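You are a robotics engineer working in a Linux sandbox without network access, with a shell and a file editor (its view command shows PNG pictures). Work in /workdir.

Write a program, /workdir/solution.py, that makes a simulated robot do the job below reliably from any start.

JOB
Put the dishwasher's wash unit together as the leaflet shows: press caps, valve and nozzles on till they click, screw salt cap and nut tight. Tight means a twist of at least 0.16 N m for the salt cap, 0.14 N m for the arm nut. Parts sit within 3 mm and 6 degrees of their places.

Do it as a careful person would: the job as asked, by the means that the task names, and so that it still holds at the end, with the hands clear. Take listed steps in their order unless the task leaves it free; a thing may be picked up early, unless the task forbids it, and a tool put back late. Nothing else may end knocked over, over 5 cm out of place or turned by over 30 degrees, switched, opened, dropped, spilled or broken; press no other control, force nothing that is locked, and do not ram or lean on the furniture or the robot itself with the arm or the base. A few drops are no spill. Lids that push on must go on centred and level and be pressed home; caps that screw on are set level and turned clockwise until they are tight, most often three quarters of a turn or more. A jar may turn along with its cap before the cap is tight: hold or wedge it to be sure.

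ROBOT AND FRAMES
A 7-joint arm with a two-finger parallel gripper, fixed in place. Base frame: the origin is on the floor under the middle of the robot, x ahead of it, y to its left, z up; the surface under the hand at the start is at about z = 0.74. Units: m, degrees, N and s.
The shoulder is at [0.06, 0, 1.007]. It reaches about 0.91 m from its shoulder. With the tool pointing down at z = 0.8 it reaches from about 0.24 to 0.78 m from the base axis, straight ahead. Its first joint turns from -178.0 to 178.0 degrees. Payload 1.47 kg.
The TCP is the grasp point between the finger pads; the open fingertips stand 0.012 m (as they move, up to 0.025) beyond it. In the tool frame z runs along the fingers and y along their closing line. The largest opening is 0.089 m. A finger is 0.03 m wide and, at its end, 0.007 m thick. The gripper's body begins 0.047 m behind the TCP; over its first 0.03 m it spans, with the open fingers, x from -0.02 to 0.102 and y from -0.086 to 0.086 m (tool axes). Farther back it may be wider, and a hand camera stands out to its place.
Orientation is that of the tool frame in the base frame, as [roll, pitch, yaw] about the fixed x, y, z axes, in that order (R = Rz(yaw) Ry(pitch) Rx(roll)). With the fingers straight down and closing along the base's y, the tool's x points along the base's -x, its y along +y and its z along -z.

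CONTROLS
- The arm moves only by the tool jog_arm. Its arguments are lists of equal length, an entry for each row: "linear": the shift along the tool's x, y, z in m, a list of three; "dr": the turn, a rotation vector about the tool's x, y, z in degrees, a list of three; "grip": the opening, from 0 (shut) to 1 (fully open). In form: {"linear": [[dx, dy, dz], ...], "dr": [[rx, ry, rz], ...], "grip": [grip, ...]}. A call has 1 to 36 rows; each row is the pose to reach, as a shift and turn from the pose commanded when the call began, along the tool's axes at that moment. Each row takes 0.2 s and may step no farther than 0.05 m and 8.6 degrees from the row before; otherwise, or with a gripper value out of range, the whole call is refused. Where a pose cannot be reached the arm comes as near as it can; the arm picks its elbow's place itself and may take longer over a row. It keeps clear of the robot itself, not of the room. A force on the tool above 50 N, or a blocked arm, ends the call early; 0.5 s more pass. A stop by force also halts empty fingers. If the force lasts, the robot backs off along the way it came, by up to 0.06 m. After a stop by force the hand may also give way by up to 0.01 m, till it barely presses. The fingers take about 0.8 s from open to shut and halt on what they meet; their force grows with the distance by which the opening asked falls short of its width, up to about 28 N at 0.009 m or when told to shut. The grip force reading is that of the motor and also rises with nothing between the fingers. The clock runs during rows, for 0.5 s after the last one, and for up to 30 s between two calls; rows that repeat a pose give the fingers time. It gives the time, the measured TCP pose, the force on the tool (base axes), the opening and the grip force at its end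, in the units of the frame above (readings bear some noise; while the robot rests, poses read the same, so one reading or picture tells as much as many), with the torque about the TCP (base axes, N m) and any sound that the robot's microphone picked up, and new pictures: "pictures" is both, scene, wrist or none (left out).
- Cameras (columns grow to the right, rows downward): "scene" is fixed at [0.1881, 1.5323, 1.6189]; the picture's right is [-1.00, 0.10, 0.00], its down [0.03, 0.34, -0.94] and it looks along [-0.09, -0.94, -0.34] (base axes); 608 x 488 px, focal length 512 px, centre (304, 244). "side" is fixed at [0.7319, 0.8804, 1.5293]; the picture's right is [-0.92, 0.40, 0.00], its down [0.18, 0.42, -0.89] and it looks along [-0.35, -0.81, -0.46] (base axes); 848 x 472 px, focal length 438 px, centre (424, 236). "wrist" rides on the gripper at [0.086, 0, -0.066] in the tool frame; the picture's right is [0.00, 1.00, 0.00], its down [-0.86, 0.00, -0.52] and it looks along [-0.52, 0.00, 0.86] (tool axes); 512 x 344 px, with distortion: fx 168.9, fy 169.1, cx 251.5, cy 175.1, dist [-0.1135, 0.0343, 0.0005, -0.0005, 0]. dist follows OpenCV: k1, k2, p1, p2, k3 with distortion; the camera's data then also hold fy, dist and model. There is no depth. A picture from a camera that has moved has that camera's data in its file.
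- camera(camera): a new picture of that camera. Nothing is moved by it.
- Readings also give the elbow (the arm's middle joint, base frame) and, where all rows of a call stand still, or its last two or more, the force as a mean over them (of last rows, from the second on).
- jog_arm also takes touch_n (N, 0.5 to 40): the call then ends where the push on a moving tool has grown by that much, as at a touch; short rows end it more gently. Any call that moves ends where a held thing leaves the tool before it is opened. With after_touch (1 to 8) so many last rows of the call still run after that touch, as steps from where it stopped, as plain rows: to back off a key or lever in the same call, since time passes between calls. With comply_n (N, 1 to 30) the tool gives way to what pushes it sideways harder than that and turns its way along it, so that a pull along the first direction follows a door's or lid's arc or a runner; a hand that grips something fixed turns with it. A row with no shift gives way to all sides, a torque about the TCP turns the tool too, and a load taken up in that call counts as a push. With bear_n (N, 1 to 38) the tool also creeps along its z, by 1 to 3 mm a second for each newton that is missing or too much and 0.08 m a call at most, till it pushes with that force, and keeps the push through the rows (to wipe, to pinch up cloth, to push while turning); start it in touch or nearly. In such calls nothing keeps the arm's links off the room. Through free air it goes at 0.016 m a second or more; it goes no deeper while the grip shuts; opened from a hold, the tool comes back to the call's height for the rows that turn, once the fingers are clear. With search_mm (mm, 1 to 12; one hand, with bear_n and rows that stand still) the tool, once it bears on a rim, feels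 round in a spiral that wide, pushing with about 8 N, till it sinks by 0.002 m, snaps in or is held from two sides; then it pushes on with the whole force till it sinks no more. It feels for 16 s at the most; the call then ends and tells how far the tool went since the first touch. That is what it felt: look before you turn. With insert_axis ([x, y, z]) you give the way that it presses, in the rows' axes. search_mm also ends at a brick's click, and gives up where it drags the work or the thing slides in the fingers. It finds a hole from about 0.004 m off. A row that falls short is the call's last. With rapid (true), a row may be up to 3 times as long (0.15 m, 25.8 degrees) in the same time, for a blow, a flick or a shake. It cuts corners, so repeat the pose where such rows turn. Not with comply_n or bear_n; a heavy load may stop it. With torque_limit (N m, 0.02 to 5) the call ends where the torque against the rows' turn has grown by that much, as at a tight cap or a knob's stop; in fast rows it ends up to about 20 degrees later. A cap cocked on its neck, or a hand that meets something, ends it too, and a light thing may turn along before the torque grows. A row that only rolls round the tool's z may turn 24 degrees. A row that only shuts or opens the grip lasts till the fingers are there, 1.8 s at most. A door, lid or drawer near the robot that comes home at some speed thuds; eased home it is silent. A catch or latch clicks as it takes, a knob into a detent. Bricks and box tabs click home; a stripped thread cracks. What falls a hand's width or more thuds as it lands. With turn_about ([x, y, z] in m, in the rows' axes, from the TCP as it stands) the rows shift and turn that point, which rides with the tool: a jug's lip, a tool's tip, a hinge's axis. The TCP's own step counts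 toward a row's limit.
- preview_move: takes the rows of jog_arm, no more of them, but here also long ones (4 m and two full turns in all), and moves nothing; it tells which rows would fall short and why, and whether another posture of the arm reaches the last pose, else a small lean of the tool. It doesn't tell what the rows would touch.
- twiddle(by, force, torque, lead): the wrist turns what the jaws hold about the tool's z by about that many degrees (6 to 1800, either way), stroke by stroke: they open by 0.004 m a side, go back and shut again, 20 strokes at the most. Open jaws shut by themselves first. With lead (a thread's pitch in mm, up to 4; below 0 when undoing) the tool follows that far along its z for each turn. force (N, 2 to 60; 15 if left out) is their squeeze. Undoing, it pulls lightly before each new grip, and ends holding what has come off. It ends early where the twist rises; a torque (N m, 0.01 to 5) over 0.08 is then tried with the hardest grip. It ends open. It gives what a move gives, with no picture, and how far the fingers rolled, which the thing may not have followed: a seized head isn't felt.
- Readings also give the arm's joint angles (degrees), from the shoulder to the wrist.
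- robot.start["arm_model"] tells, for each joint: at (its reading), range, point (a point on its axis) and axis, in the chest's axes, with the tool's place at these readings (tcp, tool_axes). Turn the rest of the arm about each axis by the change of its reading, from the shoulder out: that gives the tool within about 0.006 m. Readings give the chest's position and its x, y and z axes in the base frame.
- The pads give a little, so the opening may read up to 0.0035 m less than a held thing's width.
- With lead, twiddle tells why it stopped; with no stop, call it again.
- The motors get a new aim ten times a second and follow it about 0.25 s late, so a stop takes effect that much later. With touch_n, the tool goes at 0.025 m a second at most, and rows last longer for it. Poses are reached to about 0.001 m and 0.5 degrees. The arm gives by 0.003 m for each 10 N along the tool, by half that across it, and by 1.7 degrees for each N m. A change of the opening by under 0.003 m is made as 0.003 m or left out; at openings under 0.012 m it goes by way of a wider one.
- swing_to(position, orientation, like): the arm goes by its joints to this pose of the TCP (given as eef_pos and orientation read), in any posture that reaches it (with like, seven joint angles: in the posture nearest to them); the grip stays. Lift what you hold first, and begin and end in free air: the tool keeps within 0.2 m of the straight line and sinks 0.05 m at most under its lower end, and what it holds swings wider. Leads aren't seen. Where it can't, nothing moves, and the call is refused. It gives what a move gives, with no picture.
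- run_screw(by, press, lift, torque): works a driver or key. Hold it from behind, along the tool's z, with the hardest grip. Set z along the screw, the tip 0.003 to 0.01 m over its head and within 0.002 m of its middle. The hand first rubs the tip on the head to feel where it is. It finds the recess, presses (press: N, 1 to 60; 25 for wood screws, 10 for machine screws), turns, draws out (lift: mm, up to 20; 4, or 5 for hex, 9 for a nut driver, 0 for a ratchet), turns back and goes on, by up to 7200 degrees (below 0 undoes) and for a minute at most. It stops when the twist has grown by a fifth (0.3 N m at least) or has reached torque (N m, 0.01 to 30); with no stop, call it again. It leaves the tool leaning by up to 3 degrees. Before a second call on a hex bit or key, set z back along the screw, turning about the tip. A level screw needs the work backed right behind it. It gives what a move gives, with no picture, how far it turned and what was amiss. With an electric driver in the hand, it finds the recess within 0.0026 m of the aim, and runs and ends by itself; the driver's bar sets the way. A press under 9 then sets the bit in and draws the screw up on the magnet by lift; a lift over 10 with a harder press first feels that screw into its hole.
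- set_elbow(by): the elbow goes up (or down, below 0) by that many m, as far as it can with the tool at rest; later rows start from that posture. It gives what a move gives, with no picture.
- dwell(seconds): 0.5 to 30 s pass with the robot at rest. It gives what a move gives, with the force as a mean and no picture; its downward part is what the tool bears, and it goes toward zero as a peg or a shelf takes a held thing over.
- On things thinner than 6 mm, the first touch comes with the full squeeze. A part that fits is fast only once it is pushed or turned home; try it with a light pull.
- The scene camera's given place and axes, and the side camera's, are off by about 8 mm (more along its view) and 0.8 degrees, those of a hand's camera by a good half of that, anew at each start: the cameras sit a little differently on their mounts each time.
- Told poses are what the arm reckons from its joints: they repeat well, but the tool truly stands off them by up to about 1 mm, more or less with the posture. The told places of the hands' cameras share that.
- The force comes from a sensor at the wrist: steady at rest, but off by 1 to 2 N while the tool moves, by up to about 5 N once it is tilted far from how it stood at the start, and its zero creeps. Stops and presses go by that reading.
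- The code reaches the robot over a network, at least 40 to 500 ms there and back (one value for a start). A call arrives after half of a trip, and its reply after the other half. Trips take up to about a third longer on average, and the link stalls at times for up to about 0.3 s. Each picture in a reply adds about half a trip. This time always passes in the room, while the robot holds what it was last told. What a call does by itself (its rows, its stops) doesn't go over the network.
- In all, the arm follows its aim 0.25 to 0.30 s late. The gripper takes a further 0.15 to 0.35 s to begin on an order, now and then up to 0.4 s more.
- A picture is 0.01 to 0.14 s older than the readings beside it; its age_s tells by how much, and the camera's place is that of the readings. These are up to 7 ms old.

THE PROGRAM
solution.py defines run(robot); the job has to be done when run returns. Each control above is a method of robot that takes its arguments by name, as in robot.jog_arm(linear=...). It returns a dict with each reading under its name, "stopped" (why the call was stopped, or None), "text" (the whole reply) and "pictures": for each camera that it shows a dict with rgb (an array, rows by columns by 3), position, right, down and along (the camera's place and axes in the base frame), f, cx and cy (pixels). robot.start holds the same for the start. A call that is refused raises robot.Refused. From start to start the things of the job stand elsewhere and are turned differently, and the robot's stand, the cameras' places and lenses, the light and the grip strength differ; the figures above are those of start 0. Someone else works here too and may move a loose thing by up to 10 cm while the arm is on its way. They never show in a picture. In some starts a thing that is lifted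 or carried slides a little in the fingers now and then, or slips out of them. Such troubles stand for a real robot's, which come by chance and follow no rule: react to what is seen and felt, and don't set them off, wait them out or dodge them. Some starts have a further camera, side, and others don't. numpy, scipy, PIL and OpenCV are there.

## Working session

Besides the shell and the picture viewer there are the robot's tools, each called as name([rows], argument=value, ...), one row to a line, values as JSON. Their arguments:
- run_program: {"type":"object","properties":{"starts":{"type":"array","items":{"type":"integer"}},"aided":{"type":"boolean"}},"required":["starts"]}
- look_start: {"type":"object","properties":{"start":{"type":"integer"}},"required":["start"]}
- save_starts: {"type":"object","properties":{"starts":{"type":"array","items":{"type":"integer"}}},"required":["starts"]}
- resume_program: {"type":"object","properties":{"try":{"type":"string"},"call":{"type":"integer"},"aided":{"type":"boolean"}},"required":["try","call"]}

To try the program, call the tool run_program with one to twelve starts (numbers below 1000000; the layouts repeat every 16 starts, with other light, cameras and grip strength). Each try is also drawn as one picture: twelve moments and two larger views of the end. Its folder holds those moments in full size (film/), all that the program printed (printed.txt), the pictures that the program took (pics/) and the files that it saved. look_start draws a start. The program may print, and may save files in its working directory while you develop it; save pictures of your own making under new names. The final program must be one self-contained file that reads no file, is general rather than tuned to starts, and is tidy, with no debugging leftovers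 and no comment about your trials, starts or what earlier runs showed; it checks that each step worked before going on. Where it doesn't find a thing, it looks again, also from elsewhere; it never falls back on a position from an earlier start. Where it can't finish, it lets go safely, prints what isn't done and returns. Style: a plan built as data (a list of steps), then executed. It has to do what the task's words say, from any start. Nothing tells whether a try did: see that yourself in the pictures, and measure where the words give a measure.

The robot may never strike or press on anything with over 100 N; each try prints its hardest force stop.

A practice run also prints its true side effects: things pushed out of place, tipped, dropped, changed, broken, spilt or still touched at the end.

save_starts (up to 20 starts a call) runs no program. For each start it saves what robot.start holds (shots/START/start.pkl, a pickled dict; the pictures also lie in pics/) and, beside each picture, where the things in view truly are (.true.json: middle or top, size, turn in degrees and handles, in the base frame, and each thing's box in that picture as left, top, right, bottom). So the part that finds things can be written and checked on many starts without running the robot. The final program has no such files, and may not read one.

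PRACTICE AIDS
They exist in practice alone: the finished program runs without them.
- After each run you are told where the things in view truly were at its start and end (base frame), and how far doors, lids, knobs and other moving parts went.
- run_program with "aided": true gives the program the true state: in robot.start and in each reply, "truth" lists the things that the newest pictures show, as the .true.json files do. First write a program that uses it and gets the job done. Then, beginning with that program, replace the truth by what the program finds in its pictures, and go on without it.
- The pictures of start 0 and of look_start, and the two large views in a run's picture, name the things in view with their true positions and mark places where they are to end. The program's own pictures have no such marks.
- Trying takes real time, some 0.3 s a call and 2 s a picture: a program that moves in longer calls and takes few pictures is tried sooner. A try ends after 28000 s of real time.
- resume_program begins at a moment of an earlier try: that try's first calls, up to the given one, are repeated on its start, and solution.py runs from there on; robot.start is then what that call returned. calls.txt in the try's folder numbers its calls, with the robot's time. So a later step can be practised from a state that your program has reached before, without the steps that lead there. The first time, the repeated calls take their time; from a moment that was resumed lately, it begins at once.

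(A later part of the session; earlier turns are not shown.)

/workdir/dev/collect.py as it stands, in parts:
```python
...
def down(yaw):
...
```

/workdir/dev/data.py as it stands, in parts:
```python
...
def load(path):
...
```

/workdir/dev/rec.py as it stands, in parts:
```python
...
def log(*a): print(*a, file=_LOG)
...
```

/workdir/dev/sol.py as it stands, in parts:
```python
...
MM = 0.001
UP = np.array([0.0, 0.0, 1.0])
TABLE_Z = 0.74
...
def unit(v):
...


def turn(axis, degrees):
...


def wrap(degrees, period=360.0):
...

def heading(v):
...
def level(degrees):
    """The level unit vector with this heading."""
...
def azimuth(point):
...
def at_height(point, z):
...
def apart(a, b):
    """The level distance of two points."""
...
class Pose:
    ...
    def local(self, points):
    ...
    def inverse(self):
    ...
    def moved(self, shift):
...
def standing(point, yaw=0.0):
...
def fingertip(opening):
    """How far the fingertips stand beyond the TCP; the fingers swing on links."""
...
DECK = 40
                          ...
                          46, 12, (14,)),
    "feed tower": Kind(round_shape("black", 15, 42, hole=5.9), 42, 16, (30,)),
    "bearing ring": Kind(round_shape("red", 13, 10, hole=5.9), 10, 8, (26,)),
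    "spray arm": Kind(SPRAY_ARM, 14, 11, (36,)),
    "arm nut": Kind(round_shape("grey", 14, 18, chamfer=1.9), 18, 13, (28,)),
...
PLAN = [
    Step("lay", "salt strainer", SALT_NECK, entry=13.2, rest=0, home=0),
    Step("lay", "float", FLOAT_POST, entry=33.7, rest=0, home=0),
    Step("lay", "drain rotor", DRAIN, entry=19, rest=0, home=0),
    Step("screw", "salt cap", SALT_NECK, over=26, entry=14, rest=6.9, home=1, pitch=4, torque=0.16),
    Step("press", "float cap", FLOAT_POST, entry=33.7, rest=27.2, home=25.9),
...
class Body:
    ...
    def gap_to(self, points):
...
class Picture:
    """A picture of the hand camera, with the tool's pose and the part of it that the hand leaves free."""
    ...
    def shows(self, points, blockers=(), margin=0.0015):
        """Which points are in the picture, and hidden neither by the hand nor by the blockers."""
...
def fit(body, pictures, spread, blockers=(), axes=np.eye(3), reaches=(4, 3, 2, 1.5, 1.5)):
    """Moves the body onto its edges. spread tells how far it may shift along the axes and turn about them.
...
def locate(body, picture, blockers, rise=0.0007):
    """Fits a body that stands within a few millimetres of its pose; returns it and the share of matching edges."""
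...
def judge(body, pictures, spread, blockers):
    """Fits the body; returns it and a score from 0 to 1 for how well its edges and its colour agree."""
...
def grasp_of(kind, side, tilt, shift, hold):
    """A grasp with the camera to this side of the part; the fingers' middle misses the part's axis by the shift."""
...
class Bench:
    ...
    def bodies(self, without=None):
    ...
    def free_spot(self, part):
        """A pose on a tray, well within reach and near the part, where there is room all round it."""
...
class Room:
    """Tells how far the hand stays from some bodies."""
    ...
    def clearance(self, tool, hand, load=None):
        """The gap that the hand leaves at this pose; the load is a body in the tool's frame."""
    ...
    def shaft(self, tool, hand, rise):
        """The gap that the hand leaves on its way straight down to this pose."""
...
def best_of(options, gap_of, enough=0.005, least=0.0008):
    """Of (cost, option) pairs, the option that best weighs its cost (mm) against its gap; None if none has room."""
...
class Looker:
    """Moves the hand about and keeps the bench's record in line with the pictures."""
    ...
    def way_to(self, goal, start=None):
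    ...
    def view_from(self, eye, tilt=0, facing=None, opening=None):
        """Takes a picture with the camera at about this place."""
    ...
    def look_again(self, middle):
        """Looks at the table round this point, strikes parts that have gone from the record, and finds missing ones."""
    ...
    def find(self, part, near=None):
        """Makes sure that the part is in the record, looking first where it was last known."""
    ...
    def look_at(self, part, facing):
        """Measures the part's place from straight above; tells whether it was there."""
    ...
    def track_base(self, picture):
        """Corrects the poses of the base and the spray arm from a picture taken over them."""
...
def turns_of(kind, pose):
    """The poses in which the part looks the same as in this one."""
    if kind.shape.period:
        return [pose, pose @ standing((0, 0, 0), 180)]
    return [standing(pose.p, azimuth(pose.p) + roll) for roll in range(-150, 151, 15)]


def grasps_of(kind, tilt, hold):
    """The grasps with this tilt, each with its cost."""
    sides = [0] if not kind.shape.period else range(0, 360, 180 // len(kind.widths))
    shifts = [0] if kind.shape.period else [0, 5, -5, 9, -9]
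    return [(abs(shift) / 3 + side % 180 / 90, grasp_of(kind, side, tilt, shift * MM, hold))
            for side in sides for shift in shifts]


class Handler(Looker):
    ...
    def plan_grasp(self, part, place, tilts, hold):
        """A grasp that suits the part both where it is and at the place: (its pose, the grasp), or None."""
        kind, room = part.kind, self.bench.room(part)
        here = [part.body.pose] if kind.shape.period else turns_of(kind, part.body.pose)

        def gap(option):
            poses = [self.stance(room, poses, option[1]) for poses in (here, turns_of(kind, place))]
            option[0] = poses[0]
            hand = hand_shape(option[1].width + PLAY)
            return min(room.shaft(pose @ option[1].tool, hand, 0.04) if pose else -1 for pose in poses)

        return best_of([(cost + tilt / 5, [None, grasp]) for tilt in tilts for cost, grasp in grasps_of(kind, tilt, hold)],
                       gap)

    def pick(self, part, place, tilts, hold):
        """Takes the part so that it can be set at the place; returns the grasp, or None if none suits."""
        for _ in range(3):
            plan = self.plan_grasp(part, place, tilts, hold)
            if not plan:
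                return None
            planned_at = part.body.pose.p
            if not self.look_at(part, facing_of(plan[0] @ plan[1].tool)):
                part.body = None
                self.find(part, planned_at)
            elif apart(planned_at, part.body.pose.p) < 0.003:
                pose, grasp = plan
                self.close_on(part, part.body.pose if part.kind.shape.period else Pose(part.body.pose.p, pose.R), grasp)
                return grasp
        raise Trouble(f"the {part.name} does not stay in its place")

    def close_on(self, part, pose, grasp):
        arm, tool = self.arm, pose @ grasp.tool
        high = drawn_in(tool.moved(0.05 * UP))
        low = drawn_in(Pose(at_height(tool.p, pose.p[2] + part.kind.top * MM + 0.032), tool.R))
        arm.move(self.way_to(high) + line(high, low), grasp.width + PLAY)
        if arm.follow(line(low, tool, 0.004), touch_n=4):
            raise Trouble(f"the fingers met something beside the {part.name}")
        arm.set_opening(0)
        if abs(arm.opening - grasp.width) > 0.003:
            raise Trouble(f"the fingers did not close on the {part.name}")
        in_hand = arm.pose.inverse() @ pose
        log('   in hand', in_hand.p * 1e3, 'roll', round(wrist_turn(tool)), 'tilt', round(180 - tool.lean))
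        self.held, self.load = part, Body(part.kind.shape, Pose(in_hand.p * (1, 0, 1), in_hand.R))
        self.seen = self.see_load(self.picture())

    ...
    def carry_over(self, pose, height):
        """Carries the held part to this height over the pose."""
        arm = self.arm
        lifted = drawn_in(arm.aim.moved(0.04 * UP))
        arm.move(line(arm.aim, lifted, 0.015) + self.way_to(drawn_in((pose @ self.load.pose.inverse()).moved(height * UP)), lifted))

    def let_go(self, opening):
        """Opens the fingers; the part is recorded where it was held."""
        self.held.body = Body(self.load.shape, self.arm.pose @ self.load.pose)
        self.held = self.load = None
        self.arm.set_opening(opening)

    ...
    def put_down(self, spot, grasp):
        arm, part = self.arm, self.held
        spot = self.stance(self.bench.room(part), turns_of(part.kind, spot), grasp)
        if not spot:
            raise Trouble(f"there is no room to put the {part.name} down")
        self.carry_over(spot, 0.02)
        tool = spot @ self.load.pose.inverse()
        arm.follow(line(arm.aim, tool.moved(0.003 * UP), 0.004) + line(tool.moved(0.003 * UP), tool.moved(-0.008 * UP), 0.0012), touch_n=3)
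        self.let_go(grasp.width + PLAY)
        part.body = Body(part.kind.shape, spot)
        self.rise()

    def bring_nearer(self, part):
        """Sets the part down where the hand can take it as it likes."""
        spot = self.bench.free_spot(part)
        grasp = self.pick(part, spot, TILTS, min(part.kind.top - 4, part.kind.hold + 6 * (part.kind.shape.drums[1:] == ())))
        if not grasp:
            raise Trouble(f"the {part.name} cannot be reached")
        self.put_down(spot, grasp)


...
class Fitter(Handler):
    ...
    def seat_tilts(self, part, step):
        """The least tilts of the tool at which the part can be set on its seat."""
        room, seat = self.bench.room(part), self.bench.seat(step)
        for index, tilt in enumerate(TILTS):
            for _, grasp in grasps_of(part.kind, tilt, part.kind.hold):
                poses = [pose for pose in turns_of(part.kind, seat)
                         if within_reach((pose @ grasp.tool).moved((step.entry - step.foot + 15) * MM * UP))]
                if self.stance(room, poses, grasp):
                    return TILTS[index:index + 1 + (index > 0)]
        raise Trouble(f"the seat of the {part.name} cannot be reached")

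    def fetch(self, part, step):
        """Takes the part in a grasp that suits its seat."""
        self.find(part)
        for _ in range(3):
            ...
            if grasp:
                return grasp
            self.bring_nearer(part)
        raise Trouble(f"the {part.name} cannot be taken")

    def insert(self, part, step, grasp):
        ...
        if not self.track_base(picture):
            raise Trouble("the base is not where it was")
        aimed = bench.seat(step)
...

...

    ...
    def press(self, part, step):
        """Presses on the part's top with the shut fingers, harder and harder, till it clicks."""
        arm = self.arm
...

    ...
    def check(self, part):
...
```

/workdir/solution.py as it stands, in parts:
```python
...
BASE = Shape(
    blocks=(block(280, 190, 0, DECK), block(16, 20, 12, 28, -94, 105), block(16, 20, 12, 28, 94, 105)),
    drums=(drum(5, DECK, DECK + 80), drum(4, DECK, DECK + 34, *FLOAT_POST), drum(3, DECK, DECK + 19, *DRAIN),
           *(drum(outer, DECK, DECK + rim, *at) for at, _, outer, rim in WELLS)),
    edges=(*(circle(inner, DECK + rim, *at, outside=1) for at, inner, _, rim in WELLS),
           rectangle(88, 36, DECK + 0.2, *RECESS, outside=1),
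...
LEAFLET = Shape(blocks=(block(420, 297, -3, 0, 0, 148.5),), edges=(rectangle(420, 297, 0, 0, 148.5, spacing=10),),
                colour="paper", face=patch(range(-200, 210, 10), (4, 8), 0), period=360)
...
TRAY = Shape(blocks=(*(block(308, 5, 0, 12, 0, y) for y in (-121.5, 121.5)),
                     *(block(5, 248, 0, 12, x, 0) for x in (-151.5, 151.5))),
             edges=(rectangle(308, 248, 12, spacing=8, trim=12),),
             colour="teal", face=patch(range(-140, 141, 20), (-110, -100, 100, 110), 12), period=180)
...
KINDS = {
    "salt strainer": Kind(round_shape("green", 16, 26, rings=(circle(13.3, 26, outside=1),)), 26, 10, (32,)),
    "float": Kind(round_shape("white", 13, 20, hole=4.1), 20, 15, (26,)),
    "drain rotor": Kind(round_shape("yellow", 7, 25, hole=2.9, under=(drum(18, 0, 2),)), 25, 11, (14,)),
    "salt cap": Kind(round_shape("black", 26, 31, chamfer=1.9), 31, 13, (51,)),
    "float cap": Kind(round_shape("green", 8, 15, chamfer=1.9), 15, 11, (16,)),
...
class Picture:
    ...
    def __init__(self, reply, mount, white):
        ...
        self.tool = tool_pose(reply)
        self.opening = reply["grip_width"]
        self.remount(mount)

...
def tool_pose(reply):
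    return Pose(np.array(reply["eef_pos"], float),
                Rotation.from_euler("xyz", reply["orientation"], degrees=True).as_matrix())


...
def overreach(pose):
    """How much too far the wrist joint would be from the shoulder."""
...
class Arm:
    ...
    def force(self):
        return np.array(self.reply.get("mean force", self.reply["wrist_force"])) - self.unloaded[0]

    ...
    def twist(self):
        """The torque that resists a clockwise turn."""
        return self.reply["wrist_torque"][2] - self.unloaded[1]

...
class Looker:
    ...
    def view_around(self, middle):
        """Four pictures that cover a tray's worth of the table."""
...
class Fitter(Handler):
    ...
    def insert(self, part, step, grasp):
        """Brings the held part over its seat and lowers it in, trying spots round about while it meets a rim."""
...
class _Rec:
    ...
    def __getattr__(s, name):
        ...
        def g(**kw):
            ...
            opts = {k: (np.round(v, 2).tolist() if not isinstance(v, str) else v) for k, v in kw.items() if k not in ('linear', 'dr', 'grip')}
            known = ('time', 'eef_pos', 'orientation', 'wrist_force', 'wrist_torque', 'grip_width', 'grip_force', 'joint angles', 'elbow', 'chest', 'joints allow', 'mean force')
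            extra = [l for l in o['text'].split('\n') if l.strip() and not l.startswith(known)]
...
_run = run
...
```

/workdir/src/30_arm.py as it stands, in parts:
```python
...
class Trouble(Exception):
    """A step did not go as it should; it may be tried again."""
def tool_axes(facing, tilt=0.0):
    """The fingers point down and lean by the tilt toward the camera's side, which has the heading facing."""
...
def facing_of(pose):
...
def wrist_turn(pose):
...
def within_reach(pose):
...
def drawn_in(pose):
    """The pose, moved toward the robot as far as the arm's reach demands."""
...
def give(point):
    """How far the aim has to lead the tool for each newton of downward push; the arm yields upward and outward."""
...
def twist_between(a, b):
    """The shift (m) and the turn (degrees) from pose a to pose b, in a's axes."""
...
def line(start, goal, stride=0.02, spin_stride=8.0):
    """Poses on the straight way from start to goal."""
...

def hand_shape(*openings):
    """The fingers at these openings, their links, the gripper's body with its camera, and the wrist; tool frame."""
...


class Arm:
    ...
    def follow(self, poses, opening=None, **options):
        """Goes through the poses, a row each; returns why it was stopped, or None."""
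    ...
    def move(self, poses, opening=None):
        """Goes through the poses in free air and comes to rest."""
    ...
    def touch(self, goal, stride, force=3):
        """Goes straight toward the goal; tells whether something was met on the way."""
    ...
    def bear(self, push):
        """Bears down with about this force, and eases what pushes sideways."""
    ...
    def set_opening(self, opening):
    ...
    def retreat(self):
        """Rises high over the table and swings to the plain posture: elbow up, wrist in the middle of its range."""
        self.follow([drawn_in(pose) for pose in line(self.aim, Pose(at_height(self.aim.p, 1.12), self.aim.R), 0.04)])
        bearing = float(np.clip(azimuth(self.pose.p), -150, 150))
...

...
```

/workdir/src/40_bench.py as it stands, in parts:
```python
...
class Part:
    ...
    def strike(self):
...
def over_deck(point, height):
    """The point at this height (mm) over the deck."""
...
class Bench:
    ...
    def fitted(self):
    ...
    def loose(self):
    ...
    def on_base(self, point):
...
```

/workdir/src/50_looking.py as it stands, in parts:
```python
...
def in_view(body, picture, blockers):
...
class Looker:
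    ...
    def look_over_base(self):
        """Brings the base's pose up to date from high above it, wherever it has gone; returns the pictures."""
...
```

```bash
cd /workdir && python3 - <<'E'
s=open('src/30_arm.py').read()
s=s.replace('''def hand_shape(*openings):''','''def upward(pose, height, stride=0.015):
    """Poses on the way straight up, as far as the arm's reach allows."""
    return [drawn_in(pose) for pose in line(pose, pose.moved(height * UP), stride)]


def hand_shape(*openings):''')
s=s.replace("self.follow([drawn_in(pose) for pose in line(self.aim, Pose(at_height(self.aim.p, 1.12), self.aim.R), 0.04)])","self.follow(upward(self.aim, 1.12 - self.aim.p[2], 0.035))")
open('src/30_arm.py','w').write(s)
E
cat > src/60_handling.py <<'E'


# -------------------------------------------------------------------------------------------------------- handling

PLAY = 0.009
TILTS = (0, 5, 10, 15, 20, 26, 32, 40)


def turns_of(kind, pose):
    """The poses in which the part looks the same as in this one."""
    if kind.shape.period:
        return [pose, pose @ standing((0, 0, 0), 180)]
    return [standing(pose.p, azimuth(pose.p) + roll) for roll in range(-150, 151, 15)]


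def grasps_of(kind, tilt, hold):
    """The grasps with this tilt, each with its cost."""
    sides = [0] if not kind.shape.period else range(0, 360, 180 // len(kind.widths))
    shifts = [0] if kind.shape.period else [0, 5, -5, 9, -9]
    return [(abs(shift) / 3 + side % 180 / 90, grasp_of(kind, side, tilt, shift * MM, hold))
            for side in sides for shift in shifts]


def stance(room, poses, grasp, liked=0):
    """Of these poses of a part, one that leaves the hand room, with the wrist turned about as liked; or None."""
    hand = hand_shape(grasp.width + PLAY)
    options = [(abs(wrist_turn(pose @ grasp.tool) - liked) / 150, pose) for pose in poses
               if within_reach(pose @ grasp.tool) and within_reach((pose @ grasp.tool).moved(0.025 * UP))]
    return best_of(options, lambda pose: room.shaft(pose @ grasp.tool, hand, 0.04))


class Handler(Looker):
    """Takes parts up, carries them and puts them down. The load is the held part's body in the tool's frame."""

    grasp = shown_at = None

    @property
    def load_pose(self):
        return self.arm.pose @ self.load.pose

    def tool_for(self, pose):
        """The tool's pose that puts the held part in this one."""
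        return pose @ self.load.pose.inverse()

    def plan_grasp(self, part, place, tilts, hold):
        """A grasp that suits the part both where it is and at the place: (its pose, the grasp), or None."""
        kind, room = part.kind, self.bench.room(part)
        here = [part.body.pose] if kind.shape.period else turns_of(kind, part.body.pose)

        def gap(grasp):
            poses = [stance(room, poses, grasp) for poses in (here, turns_of(kind, place))]
            hand = hand_shape(grasp.width + PLAY)
            return min(room.shaft(pose @ grasp.tool, hand, 0.04) if pose else -1 for pose in poses)

        grasp = best_of([(cost + tilt / 5, grasp) for tilt in tilts for cost, grasp in grasps_of(kind, tilt, hold)], gap)
        return grasp and (stance(room, here, grasp), grasp)

    def pick(self, part, place, tilts, hold):
        """Takes hold of the part so that it can be set at the place; tells whether any grasp suits."""
        for _ in range(5):
            self.find(part)
            plan = self.plan_grasp(part, place, tilts, hold)
            if not plan:
                return False
            pose, grasp = plan
            if self.look_at(part, facing_of(pose @ grasp.tool)) and apart(pose.p, part.body.pose.p) < 0.003:
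                pose = part.body.pose if part.kind.shape.period else Pose(part.body.pose.p, pose.R)
                if self.reach_over(part, pose @ grasp.tool, grasp.width + PLAY):
                    self.close_on(part, pose, grasp)
                    return True
        raise Trouble(f"the {part.name} does not stay in its place")

    def reach_over(self, part, tool, opening):
        """Brings the open fingers just over the part; tells whether it still stands there."""
        high = drawn_in(tool.moved(0.05 * UP))
        low = drawn_in(Pose(at_height(tool.p, part.top[2] + 0.032), tool.R))
        self.arm.move(self.way_to(high, opening=opening) + line(high, low), opening)
        body, match = locate(part.body, self.picture(), self.bench.bodies(part))
        log('   hover', (body.pose.p - part.body.pose.p) * 1e3, round(match, 2))  #dev
        return match > STILL_THERE and apart(body.pose.p, part.body.pose.p) < 0.003

    def close_on(self, part, pose, grasp):
        arm, tool = self.arm, pose @ grasp.tool
        if arm.touch(tool, 0.004, force=4):
            raise Trouble(f"the fingers met something beside the {part.name}")
        arm.set_opening(0)
        if abs(arm.opening - grasp.width) > 0.003:
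            raise Trouble(f"the fingers did not close on the {part.name}")
        pitch = twist_between(tool, arm.pose)[1][1]
        in_hand = Pose(arm.pose.local(pose.p) * (1, 0, 1), turn([0, 1, 0], -pitch) @ grasp.tool.R.T)
        log('   in hand', arm.pose.local(pose.p) * 1e3, 'roll', round(wrist_turn(tool)), 'tilt', round(180 - tool.lean))  #dev
        self.held, self.grasp, self.load = part, grasp, Body(part.kind.shape, in_hand)
        self.shown_at = self.see_load(self.picture())

    def holds(self):
        return self.held and abs(self.arm.opening - self.grasp.width) < 0.004

    def see_load(self, picture):
        """How far the held part shows from where it should, across the camera's view of it."""
        middle = np.array([0, 0, self.held.kind.top * MM / 2])
        body = Body(self.load.shape, picture.tool @ self.load.pose)
        side = picture.tool.R[:, 1]
        across = unit(np.cross(side, body.pose(middle) - picture.camera.p))
        axes = np.column_stack([across, side, np.cross(across, side)])
        seen, match, count = fit(body, [picture], (0.005, 0.0003, 0.0003, 0.005, 0.05, 0.005), axes=axes)
        log('   seen', round((seen.pose(middle) - body.pose(middle)) @ across * 1e3, 2), twist_between(body.pose, seen.pose)[1].round(1), round(match, 2), count)  #dev
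        return (seen.pose(middle) - body.pose(middle)) @ across

    def carry_over(self, pose, height):
        """Carries the held part to this height over the pose."""
        lift = upward(self.arm.aim, 0.04)
        self.arm.move(lift + self.way_to(drawn_in(self.tool_for(pose).moved(height * UP)), lift[-1]))

    def draw_clear(self):
        """Draws the held part up out of what guides it; tells whether it came under a light pull."""
        arm, room = self.arm, self.bench.room(self.held)
        for height in np.arange(0, 0.1, 0.005):
            if Body(self.load.shape, self.load_pose.moved(height * UP)).gap_to(room.points) > 0.002:
                break
        self.unload()
        came = not height or not arm.follow(upward(arm.aim, height, 0.002), touch_n=5)
        if came:
            self.held.turned = 0
        return came

    def unload(self):
        if np.linalg.norm(self.arm.force) > 2.5:
            self.arm.bear(0)

    def let_go(self):
        """Opens the fingers; the part is recorded where it was held."""
        self.unload()
        self.held.put(standing(self.load_pose.p, self.load_pose.yaw))
        self.held = self.load = None
        self.arm.set_opening(self.grasp.width + PLAY)

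    def rise(self, height=0.045):
        self.arm.move(upward(self.arm.aim, height))

    def put_down(self, spot):
        arm, part = self.arm, self.held
        spot = stance(self.bench.room(part), turns_of(part.kind, spot), self.grasp)
        if not spot:
            raise Trouble(f"there is no room to put the {part.name} down")
        self.carry_over(spot, 0.02)
        near, deep = (self.tool_for(spot).moved(height * UP) for height in (0.004, -0.01))
        arm.follow(line(arm.aim, near, 0.004) + line(near, deep, 0.0012), touch_n=3)
        self.let_go()
        part.put(spot)
        self.rise()

    def shift(self, part):
        """Sets the part down where the hand can take it as it likes; tells whether it could be taken."""
        spot, kind = self.bench.free_spot(part), part.kind
        deeper = 6 * (len(kind.shape.outlined) < 2)
        if not self.pick(part, spot, TILTS, min(kind.top - 4, kind.hold + deeper)):
            return False
        self.put_down(spot)
        return True

    def make_room(self, part):
        """Shifts the part, or else one of its neighbours."""
        near = [other for other in self.bench.loose() if other.body and apart(other.top, part.top) < 0.15]
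        near.sort(key=lambda other: (other is not part, other.body.gap_to(part.body.skin)))
        if not any(other.body and self.shift(other) for other in near[:4]):
            raise Trouble(f"the {part.name} cannot be reached")

    def free_hand(self):
        """Whatever has happened: leaves the hand empty and clear of things."""
        if self.holds():
            try:
                if self.draw_clear():
                    return self.put_down(self.bench.free_spot(self.held))
            except Trouble:
                pass
        if self.holds():
            self.let_go()
        elif self.held:
            self.held.put(self.load_pose)
            self.held.strike()
            self.held = self.load = None
        self.arm.set_opening(self.arm.opening + PLAY * (self.arm.grip == 0))
        self.rise()
E
cat > src/70_fitting.py <<'E'


# --------------------------------------------------------------------------------------------------------- fitting

ATTEMPTS = 5
STIRS = ((0.8, 5), (1.4, 4), (0.7, 7), (2.0, 4), (2.6, 4), (0.7, 12))
SPOTS = [np.zeros(3)] + [r * MM * level(a) for r, count in ((1.3, 4), (2.4, 8)) for a in np.arange(count) * 360 / count]
PUSHES = (12, 19, 26, 32, 38, 43)


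class Fitter(Handler):
    """Carries out the plan's steps: sets parts on their seats and makes them fast."""

    @property
    def height(self):
        """The height of the held part's foot over the deck, in mm."""
        return (self.load_pose.p[2] - TABLE_Z) / MM - DECK

    def seat_poses(self, part, step, grasp):
        """The part's poses on its seat over which the arm can also hover."""
        hover = (max(step.entry, step.over) + 13 - step.home) * MM * UP
        return [pose for pose in turns_of(part.kind, self.bench.seat(step))
                if within_reach((pose @ grasp.tool).moved(hover))]

    def seat_tilts(self, part, step):
        """The least tilts of the tool at which the part can be set on its seat."""
        room = self.bench.room(part)
        for index, tilt in enumerate(TILTS):
            if any(stance(room, self.seat_poses(part, step, grasp), grasp)
                   for _, grasp in grasps_of(part.kind, tilt, part.kind.hold)):
                return TILTS[index:index + 1 + (index > 0)]
        raise Trouble(f"the seat of the {part.name} cannot be reached")

    def choose(self, step):
        """Of the loose parts that suit the step: one that is on its seat already, or else the one with most room."""
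        bench = self.bench

        def worth(part):
            if not part.body:
                return -1
            return part.body.gap_to(bench.room(part).points) + (apart(part.top, bench.seat(step).p) < 0.005)

        return max((part for part in bench.loose() if part.name == step.part), key=worth)

    def fetch(self, part, step):
        """Takes hold of the part in a grasp that suits its seat; tells whether it is caught on that seat already."""
        for _ in range(4):
            if not self.pick(part, self.bench.seat(step), self.seat_tilts(part, step), part.kind.hold):
                self.make_room(part)
            elif apart(part.top, self.bench.seat(step).p) > 0.005:
                return False
            elif self.draw_clear():
                self.put_down(self.bench.free_spot(part))
            else:
                return True
        raise Trouble(f"the {part.name} cannot be taken")

    def hover(self, step, seat):
        """Holds the part over its seat and looks at both; returns the seat as it shows."""
        clear = self.tool_for(Pose(over_deck(seat.p, max(step.entry, step.over) + 12), seat.R))
        if apart(clear.p, self.arm.aim.p) > 0.01:
            self.carry_over(self.tool_for(seat) @ self.load.pose, clear.p[2] - self.tool_for(seat).p[2])
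        else:
            self.arm.move(line(self.arm.aim, clear, 0.005))
        picture = self.picture()
        if not self.holds() or abs(self.see_load(picture) - self.shown_at) > 0.0016:
            raise Trouble(f"the {self.held.name} has slid in the fingers")
        if not self.track_base(picture):
            raise Trouble("the base is not where it was")
        seen = self.bench.seat(step)
        if apart(seen.p, seat.p) > 0.008:
            raise Trouble("the seat has moved")
        return standing(seen.p, seat.yaw + wrap(seen.yaw - seat.yaw, 180) * bool(self.load.shape.period))

    def set_on(self, step):
        """Fetches the step's part and brings it to rest on its seat, still held; returns it."""
        part = self.choose(step)
        if self.fetch(part, step):
            return part
        seat = self.bench.seat(step)
        inward = wrap(heading(self.bench.base.pose.p - seat.p) - azimuth(seat.p))
        liked = 150 if step.pitch else inward if step.on else 0
        seat = stance(self.bench.room(part), self.seat_poses(part, step, self.grasp), self.grasp, liked)
        if not seat:
            raise Trouble(f"there is no room to fit the {part.name}")
        if step.rest == step.entry:
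            self.plug_in(step, seat)
        else:
            self.work_in(step, self.hover(step, seat))
        return part

    def descend(self, step, seat):
        """Lines the part up over its guide, coming from the side both times to even out the joints' play; lowers it."""
        above = self.tool_for(Pose(over_deck(seat.p, step.entry + 2.5), seat.R))
        centred = Pose(at_height(above.p, self.arm.aim.p[2]), above.R)
        rows = [above.moved(0.0015 * level(azimuth(above.p) + 90))] * 2 + [above] * 2
        self.arm.move([centred] + line(centred, rows[0]) + rows[1:3])
        log('   over', (self.load_pose.p - seat.p)[:2] * 1e3, round(self.height, 1))  #dev
        self.lower(step, rows)
        log('   down', (self.load_pose.p - seat.p)[:2] * 1e3, round(self.height, 1), 'F', self.arm.force)  #dev

    def lower(self, step, rows):
        """After these rows, lowers the part till it meets something: slowly at its entry and at its rest."""
        rows = list(rows)
        for height, stride in ((step.entry - 2.5, 0.0008), (step.rest + 3, 0.0045), (step.rest - 5, 0.0012)):
            drop = (rows[-1] @ self.load.pose).p[2] - over_deck(rows[-1].p, height)[2]
            rows += line(rows[-1], rows[-1].moved(-drop * UP), stride) if drop > 0 else []
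        if not self.arm.follow(rows, touch_n=3):
            raise Trouble(f"the {self.held.name} met no seat")

    def work_in(self, step, seat):
        """Lowers the part into its guide; where it catches, stirs it under a light push till it goes on."""
        self.descend(step, seat)
        lowest, stirs = step.entry, list(STIRS)
        while self.height > step.rest + 1.2:
            if self.height < lowest - 0.7:
                seat, lowest, stirs = Pose(self.load_pose.p, seat.R), self.height, list(STIRS)
            if not stirs:
                raise Trouble(f"the {step.part} does not go onto its seat")
            before = self.height
            self.stir(seat, *stirs.pop(0))
            log('   stirred', len(STIRS) - len(stirs), (self.load_pose.p - self.bench.seat(step).p)[:2] * 1e3, round(self.height, 1), 'F', self.arm.force)  #dev
            if step.rest + 1.2 < self.height < before - 0.7:
                self.arm.bear(1)
                self.lower(step, [self.arm.aim])
                log('   lowered', (self.load_pose.p - self.bench.seat(step).p)[:2] * 1e3, round(self.height, 1), 'F', self.arm.force)  #dev

    def stir(self, seat, radius, push):
        """Bears on the part and moves it round the seat's middle by this radius (mm), twisting it to and fro."""
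        arm, room, hand = self.arm, self.bench.room(self.held), hand_shape(self.grasp.width)
        middle = at_height(seat.p, self.load_pose.p[2])
        tool = self.tool_for(Pose(middle, seat.R))
        clear = all(within_reach(pose) and room.clearance(pose, hand) > 0.001
                    for pose in (tool.turned(UP, twist, middle) for twist in (-10, 10)))
        twist = 10 if clear and not self.load.shape.period else 1.2
        rows = [tool.turned(UP, twist * np.sin(k * np.pi / 4), middle)
                .moved(push * give(middle) + radius * MM * min(1, k / 4, (20 - k) / 3) * level(30 * k))
                for k in range(21)]
        arm.follow(line(arm.aim, rows[0], 0.002) + rows[:1])
        arm.follow(rows[1:], touch_n=6)

    def plug_in(self, step, seat):
        """Feels for the mouth of a push fit, spot by spot, and pushes the part in as far as the fingers' hold allows."""
        arm, clicks = self.arm, self.arm.clicks
        spots = SPOTS
        if dev_miss(self, step): spots = [2.4 * MM * level(np.random.default_rng(arm.clicks).uniform(0, 360))] + SPOTS  #dev
        for spot in spots:
            seat = self.hover(step, seat)
            log('   spot', spot[:2] * 1e3)  #dev
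            self.descend(step, seat.moved(spot))
            if dev_caught(self, step, seat, clicks):  #dev
                for push in (16, 21):
                    if arm.clicks == clicks:
                        arm.bear(push)
                        log('   push', push, (self.load_pose.p - seat.p)[:2] * 1e3, round(self.height, 1), 'F', arm.force)  #dev
                return
        raise Trouble(f"the {step.part} does not go onto its seat")

    def leave(self, part, step):
        """Records the part as fitted, takes the hand away and looks at the result."""
        part.put(self.bench.seat(step))
        part.step = step
        self.rise(max(0.045, (step.entry - step.home) * MM + 0.02))
        self.arm.set_opening(max(self.arm.opening, 0.04)) if self.arm.opening < 0.01 else None
        self.check(part)

    def lay(self, step):
        part = self.set_on(step)
        self.let_go()
        self.leave(part, step)

    def press(self, step):
        clicks = self.arm.clicks
        part = self.set_on(step)
        self.let_go()
        if self.arm.clicks == clicks:
            self.press_home(part, step)
        self.leave(part, step)

    def press_home(self, part, step):
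        """Presses on the part's top with the shut fingers, harder and harder, till it clicks."""
        arm, clicks, axes = self.arm, self.arm.clicks, self.arm.aim.R
        low_edge = 0.013 * axes[:, 0] * (axes[2, 0] > 0.03)
        on_top = Pose(over_deck(part.top, step.home + part.kind.top) + low_edge - fingertip(0) * axes[:, 2], axes)
        arm.move(line(arm.aim, on_top.moved((step.rest - step.home + 6) * MM * UP)))
        arm.set_opening(0)
        if not arm.touch(on_top.moved(-0.005 * UP), 0.0015):
            raise Trouble(f"the {part.name} is not on its seat")
        log('   top met', (arm.pose.p - on_top.p) * 1e3)  #dev
        at_home = arm.pose.p[2] < on_top.p[2] + 0.0007
        for push in PUSHES:
            if arm.clicks == clicks:
                arm.bear(push)
                log('   press', push, 'F', arm.force, 'at', (arm.pose.p - on_top.p) * 1e3)  #dev
        arm.bear(0)
        if arm.clicks == clicks and not at_home:
            raise Trouble(f"the {part.name} does not click home")

    def screw(self, step):
        part = self.set_on(step)
        needed = 360 * (step.rest - step.home) / step.pitch
        if not self.wind(step, needed + 720 - part.turned):
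            raise Trouble(f"the {part.name} does not take its thread")
        if part.turned < needed / 2:
            self.wind(step, -part.turned - 60)
            raise Trouble(f"the {part.name} is cocked on its thread")
        self.tighten(step)
        self.let_go()
        self.leave(part, step)

    def sweep(self, start, axis, stride, most):
        """Rows that turn the hand about the upright axis, clockwise by the stride each, as far as there is room."""
        room, hand, rows = self.bench.room(self.held), hand_shape(self.grasp.width + PLAY), []
        while len(rows) < min(35, most / abs(stride)):
            pose = start.turned(UP, -stride * (len(rows) + 1), axis)
            if not within_reach(pose) or wrist_turn(pose) * np.sign(stride) < -140 or room.clearance(pose, hand) < 0.002:
                break
            rows.append(pose)
        return rows

    def regrip(self, axis, stride, most):
        """Opens the fingers, turns the hand about the held part's axis, and shuts them again."""
        arm = self.arm
        free = self.tool_for(standing(axis, self.load_pose.yaw))
        arm.follow([free])
        arm.set_opening(self.grasp.width + PLAY)
        arm.move([free] + self.sweep(free, axis, stride, most))
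        arm.set_opening(0)
        if not self.holds():
            raise Trouble(f"the {self.held.name} has left its seat")

    def wind(self, step, degrees):
        """Turns the held part clockwise along its thread, stroke by stroke; tells whether a rising twist ended it."""
        arm, part, stride = self.arm, self.held, 8 * np.sign(degrees)
        axis, goal, lead = self.load_pose.p, part.turned + degrees, -step.pitch * MM / 360 * UP
        for _ in range(40):
            began = self.tool_for(standing(axis, self.load_pose.yaw))
            rows = [pose.moved(2 * give(axis) + lead * stride * (k + 1))
                    for k, pose in enumerate(self.sweep(began, axis, stride, abs(goal - part.turned)))]
            stop = rows and arm.follow(rows, torque_limit=0.1 if degrees > 0 else 0.5)
            turned = wrap(facing_of(began) - facing_of(arm.pose) - 20 * stride) + 20 * stride
            part.turned += turned
            axis = axis + lead * turned + 0.00012 * arm.force * (1, 1, 0)
            log('   stroke', len(rows), round(part.turned), 'F', arm.force, 'T', round(arm.twist, 3), 'axis', (axis - self.bench.seat(step).p) * 1e3, 'h', round(self.height, 1))  #dev
            if stop and degrees > 0 and max(self.nudge(axis) for _ in range(2)) > 0.1:
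                return True
            if (goal - part.turned) * np.sign(degrees) < 8:
                break
            self.regrip(axis, -stride, abs(goal - part.turned) + 8)
        return False

    def nudge(self, axis):
        """Turns the held part on by a little; returns the twist that this takes."""
        self.arm.follow([self.arm.aim.turned(UP, -degrees, axis) for degrees in (1.2, 2.4, 2.4)])
        log('   nudge', 'F', self.arm.force, 'T', round(self.arm.twist, 3), round(facing_of(self.arm.pose), 1))  #dev
        return self.arm.twist

    def tighten(self, step):
        """Turns on till the twist, measured against that of the open hand, is safely over the step's torque."""
        arm, axis = self.arm, self.load_pose.p
        for _ in range(4):
            for _ in range(10):
                if arm.twist < step.torque + 0.07:
                    self.nudge(axis)
            loaded = arm.twist
            self.unload()
            arm.set_opening(self.grasp.width + PLAY)
            log('   tight', round(loaded - arm.twist, 3))  #dev
            if loaded - arm.twist > step.torque + 0.04:
                return
            self.regrip(axis, -8, 32)
        raise Trouble(f"the {step.part} does not get tight")

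    def align(self, step):
        """Turns the spray arm, which spins freely, till it lies along the base."""
        arm, bench, part = self.arm, self.bench, self.bench.part(step.part)
        for _ in range(4):
            hub = part.body.pose.p
            facing = azimuth(hub) + wrap(part.body.pose.yaw + 90 - azimuth(hub), 180)
            if not self.track_base(self.view_from(over_deck(hub, 190), facing=facing)):
                raise Trouble("the base is not where it was")
            askew = wrap(part.body.pose.yaw - bench.base.pose.yaw, 180)
            if abs(askew) < 0.8:
                return
            holds = [part.body.pose @ Pose(np.array([x, 0, 5]) * MM - fingertip(0.026) * axes[:, 2], axes)
                     for x in (-93, 93, -61, 61) for axes in (tool_axes(0), tool_axes(180))]
            options = [(abs(wrist_turn(tool)) / 150 - apart(tool.p, hub) / 0.03, tool) for tool in holds
                       if all(within_reach(pose.moved(0.045 * UP)) for pose in (tool, tool.turned(UP, -askew, hub)))]
            room = Room([bench.base, *filter(None, [bench.leaflet])])
            tool = best_of(options, lambda tool: min(room.clearance(tool.turned(UP, -k * askew, hub), hand_shape(0.044))
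                                                     for k in (0, 0.5, 1)))
            if not tool:
                raise Trouble("the spray arm cannot be reached")
            arm.move(self.way_to(tool.moved(0.045 * UP), opening=0.044), 0.044)
            if arm.touch(tool, 0.004, force=4):
                raise Trouble("the fingers met something beside the spray arm")
            arm.set_opening(0)
            arm.follow([tool.turned(UP, -k * askew, hub) for k in np.linspace(0, 1, int(abs(askew) / 2) + 3)], touch_n=8)
            arm.set_opening(0.044)
            self.rise()
            part.put(standing(hub, part.body.pose.yaw - askew))
        raise Trouble("the spray arm does not stay along the base")

    def inspect(self, step):
        """Looks the finished unit over, and fits anew what has left its place."""
        bench, pictures = self.bench, self.look_over_base()
        for part in bench.fitted():
            blockers, own_step = bench.bodies(part), part.step
            if max(in_view(part.body, picture, blockers) for picture in pictures) > 0.6:
                score = judge(part.body, pictures, IN_PLACE, blockers)[1]
                log('   inspect', part.name, round(score, 2))  #dev
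                if score < STILL_THERE:
                    try:
                        self.check(part)
                    except Trouble:
                        self.perform(own_step)
        self.arm.retreat()

    def perform(self, step):
        """Carries the step out; after a mishap, frees the hand, looks anew and tries again."""
        for attempt in range(ATTEMPTS):
            try:
                if attempt:
                    self.recover(step)
                return getattr(self, step.action)(step)
            except Trouble as trouble:
                log('   TROUBLE', trouble)  #dev
                mishap = trouble
        raise mishap

    def recover(self, step):
        self.free_hand()
        if step.action != "survey":
            self.arm.retreat()
            self.look_over_base()
            for part in self.bench.loose():
                if part.name == step.part and part.last_seen is not None:
                    return self.look_again(self.choose(step).last_seen)


def run(robot):
    fitter = Fitter(robot)
    for index, step in enumerate(PLAN):
        log('=====', step, step.at)  #dev
        try:
            fitter.perform(step)
        except Trouble as trouble:
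            log('   GIVEN UP')  #dev
            if step.part not in ('', 'feed tower', 'bearing ring', 'spray arm', 'arm nut'): fitter.free_hand(); continue  #dev
            print(f"Stopped: {trouble}. Not done: {'; '.join(map(str, PLAN[index:]))}.")
            try:
                fitter.free_hand()
                fitter.arm.retreat()
            except Trouble as trouble:
                print(f"The hand could not be taken clear: {trouble}.")
            return
    print("The wash unit is put together.")
E
cat > build.sh <<'E'
#!/bin/bash
# build.sh dev  -> solution.py with recorder;  build.sh -> final (lines marked #dev stripped)
cd /workdir
(cat src/*.py; echo; echo "def log(*a): pass"; echo "def dev_survey(s): pass") > dev/sol.py
if [ "$1" = dev ]; then cat src/*.py dev/rec.py dev/exp.py > solution.py; else cat src/*.py | grep -v '#dev$' > solution.py; fi
E
cat > dev/exp.py <<'E'


def dev_survey(s):
    bench = s.bench
    _pk.dump((s.mount.p, s.mount.R, s.white), open('cal.pkl', 'wb'))
    log('base', bench.base.pose.p * 1e3, bench.base.pose.yaw, 'leaflet', bench.leaflet and bench.leaflet.pose.p * 1e3, 'missing', [p.name for p in bench.parts if not p.body])
    f = lambda x: x and (x.pose.p, x.pose.R)
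    _pk.dump(dict(base=f(bench.base), leaflet=f(bench.leaflet), trays=[f(t) for t in bench.trays], parts=[f(p.body) for p in bench.parts]), open('bench.pkl', 'wb'))

_missed = set()
def dev_miss(s, step):
    odd = int(abs(s.arm.robot.start['eef_pos'][0]) * 1e4) % 2
    if step in _missed: return False
    _missed.add(step)
    return (step.at[0] > 0) == bool(odd) if step.on else odd

def dev_caught(s, step, seat, clicks):
    arm = s.arm
    along = s.bench.seat(step).R[:, 0]
    def note(tag): log('   X', tag, (s.load_pose.p - seat.p) @ s.bench.seat(step).R[:, :2] * 1e3, 'd', round(step.entry - s.height, 1), 'F', arm.force @ s.bench.seat(step).R)
    note('touch')
    for push in (6, 11):
        arm.bear(push); note(f'push{push}')
        if arm.clicks > clicks: return True
        arm.bear(0.5); note('eased')
        depth = step.entry - s.height
        mid, F = arm.aim, []
        for k in (1, -1):
            arm.follow([mid.moved(k * 0.001 * along)] + [mid.moved(k * 0.0015 * along)] * 3); note(f'side{k}'); F.append(arm.force @ along)
        arm.follow([mid] * 2)
        log('   X stiffness', push, round(F[1] - F[0], 1), 'depth', round(depth, 1))
        if push == 11 and (F[1] - F[0] > 2.5 and depth > 0.5 or depth > 2.5): return True
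    return False
E
./build.sh dev && python3 -c "import ast;ast.parse(open('/workdir/solution.py').read())" && python3 -m pyflakes solution.py 2>/dev/null | head
```

```text
(no output)
```

```bash
cd /workdir && python3 - <<'E'
s=open('src/70_fitting.py').read()
a=s.index('    def hover(self, step, seat):');b=s.index('    def descend(self, step, seat):')
s=s[:a]+'''    def hover(self, step):
        """Holds the part over its seat and looks at both; returns the seat as it shows, turned as suits the hand."""
        bench, part = self.bench, self.held
        for _ in range(3):
            place = bench.seat(step).p
            inward = wrap(heading(bench.base.pose.p - place) - azimuth(place))
            liked = 150 if step.pitch else inward if step.on else 0
            seat = stance(bench.room(part), self.seat_poses(part, step, self.grasp), self.grasp, liked)
            if not seat:
                raise Trouble(f"there is no room to fit the {part.name}")
            self.carry_over(seat, (max(step.entry, step.over) + 12 - step.home) * MM)
            picture = self.picture()
            if not self.holds() or abs(self.see_load(picture) - self.shown_at) > 0.0016:
                raise Trouble(f"the {part.name} has slid in the fingers")
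            if not self.track_base(picture):
                raise Trouble("the base is not where it was")
            seen = bench.seat(step)
            if apart(seen.p, seat.p) < 0.005:
                return standing(seen.p, seat.yaw + wrap(seen.yaw - seat.yaw, 180) * bool(part.kind.shape.period))
        raise Trouble(f"the seat of the {part.name} does not stay in its place")

    def set_on(self, step):
        """Fetches the step's part and brings it to rest on its seat, still held; returns it."""
        part = self.in_work = self.choose(step)
        caught = self.fetch(part, step)
        if step.rest < step.entry:
            self.work_in(step, self.load_pose if caught else self.descend(step, self.hover(step)))
        elif not caught:
            self.plug_in(step)
        return part

'''+s[b:]
s=s.replace('''        log('   down', (self.load_pose.p - seat.p)[:2] * 1e3, round(self.height, 1), 'F', self.arm.force)  #dev
''','''        log('   down', (self.load_pose.p - seat.p)[:2] * 1e3, round(self.height, 1), 'F', self.arm.force)  #dev
        return seat
''')
s=s.replace('''        """Lowers the part into its guide; where it catches, stirs it under a light push till it goes on."""
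        self.descend(step, seat)
''','''        """Where the part catches on its way to its rest, stirs it under a light push till it goes on."""
''')
a=s.index('    def plug_in(self, step, seat):');b=s.index('    def leave(self, part, step):')
s=s[:a]+'''    def plug_in(self, step):
        """Feels for the mouth of a push fit, spot by spot, and pushes the part in as far as the fingers' hold allows."""
        arm, clicks = self.arm, self.arm.clicks
        spots = SPOTS
        if dev_miss(self, step): spots = [2.4 * MM * level(np.random.default_rng(int(arm.reply['time'])).uniform(0, 360))] + SPOTS  #dev
        for spot in spots:
            seat = self.hover(step)
            log('   spot', spot[:2] * 1e3, spot @ self.bench.seat(step).R[:, :2] * 1e3)  #dev
            self.descend(step, seat.moved(spot))
            if dev_caught(self, step, seat, clicks) or not self.draw_clear():  #dev
                break
        else:
            raise Trouble(f"the {step.part} does not go onto its seat")
        for push in (16, 21):
            if arm.clicks == clicks:
                arm.bear(push)
                log('   push', push, (self.load_pose.p - seat.p)[:2] * 1e3, 'd', round(step.entry - self.height, 1), 'F', arm.force)  #dev

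'''+s[b:]
s=s.replace('''        self.rise(max(0.045, (step.entry - step.home) * MM + 0.02))
        self.arm.set_opening(max(self.arm.opening, 0.04)) if self.arm.opening < 0.01 else None
''','''        self.rise()
''')
s=s.replace('''            for part in self.bench.loose():
                if part.name == step.part and part.last_seen is not None:
                    return self.look_again(self.choose(step).last_seen)
''','''            if self.in_work and self.in_work.last_seen is not None:
                self.look_again(self.in_work.last_seen)
''')
open('src/70_fitting.py','w').write(s)
s=open('src/60_handling.py').read()
s=s.replace("    grasp = shown_at = None\n","    in_work = grasp = shown_at = None\n")
s=s.replace('''        for _ in range(5):
            self.find(part)
''','''        self.in_work = part
        for _ in range(5):
            self.find(part)
''')
s=s.replace('''            except Trouble:
                pass
        if self.holds():
            self.let_go()
''','''            except Trouble:
                if self.holds():
                    self.arm.touch(Pose(at_height(self.arm.aim.p, TABLE_Z), self.arm.aim.R), 0.003)
        if self.holds():
            self.let_go()
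''')
open('src/60_handling.py','w').write(s)
E
cat > dev/mock.py <<'E'
import sys,pickle,time,os,glob
os.makedirs('/tmp/mock',exist_ok=True);os.chdir('/tmp/mock')
sys.path.insert(0,'/workdir')
import solution as S
from solution import *
class Fake:
    class Refused(Exception):pass
    def __init__(s):
        s.pose=Pose(np.array([.45,.2,1.0]),tool_axes(30));s.w=.0888;s.t=0;s.T=0;s.start=s.reply();s.width=0;s.n=0;s.stuck=0
    def reply(s,**k):
        return {'time':s.t,'eef_pos':s.pose.p.tolist(),'orientation':Rotation.from_matrix(s.pose.R).as_euler('xyz',degrees=True).tolist(),'wrist_force':[0,0,0.],'wrist_torque':[0,0,s.T],'grip_width':s.w,'grip_force':0,'joint angles':[0]*7,'text':'','stopped':None,**k}
    def swing_to(s,position,orientation,like):
        s.pose=Pose(np.array(position),Rotation.from_euler('xyz',orientation,degrees=True).as_matrix());s.t+=3;return s.reply()
    def jog_arm(s,linear,dr,grip,**o):
        assert 1<=len(linear)<=36
        a=s.pose;prev=a;F=s.F;st=s.step;s.n+=1;stop=None;text=''
        for l,r in zip(linear,dr):
            p=a@Pose(np.array(l),turn(r,1));sh,sp=twist_between(prev,p)
            assert np.linalg.norm(sh)<=.05 and np.linalg.norm(sp)<=8.6,(sh,sp)
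            if overreach(p)>.006 or abs(wrist_turn(p))>160: print('   UNREACH',st,overreach(p),wrist_turn(p))
            s.t+=.2
            if o.get('touch_n')==3 and sh[2]>1e-4:
                if F.held:
                    foot=(p@F.load.pose).p;lim=over_deck(foot,st.rest+(3 if not s.stuck and st.rest<st.entry and s.n%4==0 else 0))[2] if F.bench.on_base(foot) else .744
                    if foot[2]<lim: p=p.moved((lim-foot[2])*UP);stop='touch';s.stuck=1
                elif s.w<.002 and p([0,0,fingertip(0)])[2]<over_deck(p.p,st.rest+KINDS[st.part].top+2)[2]: stop='touch';s.click=2
            prev=p
            if stop:break
        s.click=getattr(s,'click',0)-1
        if s.click==0:text='heard: snap'
        s.pose=prev;s.w=max(grip[-1]*.0888,s.width if grip[-1]==0 and (F.held or s.closing) else 0);s.t+=.7
        if 'torque_limit' in o and F.held.turned+280>360*(st.rest-st.home)/st.pitch: stop='torque';s.T=.12
        elif s.T: s.T=s.T+.03 if grip[-1]==0 else 0
        return s.reply(text=text,stopped=stop)
def patch(fake,d):
    def survey(s,step):
        fake.F=s;s.arm.retreat()
        B=s.bench;B.base=Body(BASE,Pose(at_height(d['base'][0],.74),d['base'][1]));B.leaflet=Body(LEAFLET,Pose(*d['leaflet']));B.trays=[Body(TRAY,Pose(*t)) for t in d['trays']]
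        for p,x in zip(B.parts,d['parts']):p.put(Pose(*x))
    L=S.Looker
    L.survey=survey;L.picture=lambda s:None
    def look_at(s,part,facing): s.view_from(part.top+UP*.11,facing=facing);return True
    def track(s,p):
        sp=s.bench.part('spray arm')
        if fake.step.action=='align' and not hasattr(fake,'al'): fake.al=1;sp.put(standing(sp.body.pose.p,sp.body.pose.yaw+20))
        return True
    L.look_at=look_at;L.track_base=track;S.Handler.see_load=lambda s,p:0;L.check=lambda s,p:0;S.locate=lambda b,p,bl:(b,1);S.in_view=lambda *a:0
    L.look_again=lambda s,m,*a:s.view_around(m)
    S.dev_caught=lambda *a:True
    if not hasattr(S.Handler,'_c'): S.Handler._c=S.Handler.close_on;S.Fitter._p=S.Fitter.perform
    def perform(s,step): fake.step=step;fake.stuck=0;fake.closing=0;S.Fitter._p(s,step)
    S.Fitter.perform=perform
    def close_on(s,part,pose,grasp):
        fake.width=grasp.width;fake.closing=1;S.Handler._c(s,part,pose,grasp);fake.closing=0
        gap=s.bench.room(part).shaft(pose@grasp.tool,hand_shape(grasp.width+PLAY),.04);tilt=180-grasp.tool.lean
        if gap<.004 or tilt>1 or abs(grasp.tool.p[0])>.002: print(f'   {part.name} gap {gap*1e3:.1f} tilt {tilt:.0f} x {grasp.tool.p[0]*1e3:.0f};',end='')
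    S.Handler.close_on=close_on
S.log=lambda *a:print('\n',*a) if 'TROUBLE' in str(a[0]) or 'Traceback' in str(a[0]) or os.environ.get('V') else None
for s in sys.argv[1:]:
    f=Fake();patch(f,pickle.load(open(f'/workdir/dev/benches/{s}.pkl','rb')));t=time.time();print('layout',s,end='');S._run(f);print('  sim',round(f.t),'calls',f.n,'cpu',round(time.time()-t))
E
./build.sh dev && python3 dev/mock.py 0 9
```

```text
layout 0   salt strainer gap 29.8 tilt 20 x -8;   salt cap gap 12.6 tilt 5 x -2;The wash unit is put together.
  sim 803 calls 327 cpu 17
layout 9   salt strainer gap 20.5 tilt 10 x -4;   drain rotor gap 17.9 tilt 10 x -4;   salt cap gap 20.5 tilt 10 x -4;   float cap gap 17.8 tilt 10 x -4;   sump sieve gap 34.1 tilt 32 x 0;   sump sieve gap 21.1 tilt 5 x -2;   blue nozzle gap 1.3 tilt 5 x -11;   orange nozzle gap 5.8 tilt 15 x -6;The wash unit is put together.
  sim 791 calls 343 cpu 18
```

```bash
cd /workdir && cat > dev/t13.py <<'E'
# replay of 008 surveys with the current code
from view import *
import sol,re,time
for run in sys.argv[1:]:
    d=f'/workdir/runs/{run}/';L=open(d+'log.txt').read().split('\nbase ')[0]
    ns=[int(x) for x in re.findall(r'#(\d+) picture',L)];R=[pickle.load(open(d+f'p{n:04d}.pkl','rb')) for n in ns]
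    class Rb: start=R[0]
    K=Looker(Rb);K.arm.retreat=lambda:0;it=iter(R)
    def vf(*a,**k):
        r=next(it);K.arm.reply=r;return Picture(r,K.mount,K.white)
    K.view_from=vf;sc=[];sol.log=lambda *a:sc.append((a[3],a[1]))
    t=time.time();K.survey(None);B=pickle.load(open(d+'bench.pkl','rb'))
    old=[(p.name,x[0]) for p,x in zip(K.bench.parts,B['parts']) if x]
    err=[min([apart(p.body.pose.p,q) for n,q in old if n==p.name]+[1]) if p.body else 9 for p in K.bench.parts]
    print(run,round(time.time()-t),'max dev',round(max(err)*1e3,1),'lowest',[(float(a),b) for a,b in sorted(sc)[:3]],'missing',[p.name for p in K.bench.parts if not p.body],flush=True)
    pickle.dump((K.mount.p,K.mount.R,K.white),open(d+'cal2.pkl','wb'))
E
cd dev; (python3 t13.py 008_start2 008_start3 008_start8 008_start9 008_start10 > /tmp/a.txt 2>&1 &) ; python3 t13.py 008_start11 008_start12 008_start14 008_start15 008_start16; sleep 15; cat /tmp/a.txt
```

```text
008_start11 105 max dev 0.3 lowest [(0.67, 'salt strainer'), (0.7, 'coarse filter'), (0.72, 'salt cap')] missing []
008_start12 100 max dev 0.7 lowest [(0.76, 'spray arm'), (0.77, 'salt cap'), (0.77, 'sump sieve')] missing []
008_start14 88 max dev 0.7 lowest [(0.74, 'spray arm'), (0.77, 'sump sieve'), (0.78, 'salt strainer')] missing []
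008_start15 111 max dev 9000.0 lowest [(0.73, 'salt strainer'), (0.74, 'salt cap'), (0.76, 'spray arm')] missing ['blue nozzle']
008_start16 54 max dev 9000.0 lowest [(0.51, 'blue nozzle'), (0.74, 'check valve'), (0.74, 'coarse filter')] missing ['salt strainer', 'drain rotor', 'salt cap', 'fine filter', 'feed tower', 'bearing ring', 'spray arm', 'arm nut', 'blue nozzle', 'blue nozzle', 'blue nozzle', 'orange nozzle', 'orange nozzle']
008_start2 100 max dev 0.7 lowest [(0.72, 'salt cap'), (0.75, 'spray arm'), (0.78, 'coarse filter')] missing []
008_start3 99 max dev 0.6 lowest [(0.66, 'spray arm'), (0.7, 'salt cap'), (0.72, 'coarse filter')] missing []
008_start8 88 max dev 0.6 lowest [(0.79, 'spray arm'), (0.79, 'sump sieve'), (0.8, 'float cap')] missing []
008_start9 98 max dev 0.3 lowest [(0.69, 'feed tower'), (0.76, 'coarse filter'), (0.76, 'spray arm')] missing []
008_start10 87 max dev 0.3 lowest [(0.68, 'spray arm'), (0.78, 'orange nozzle'), (0.79, 'sump sieve')] missing []
```

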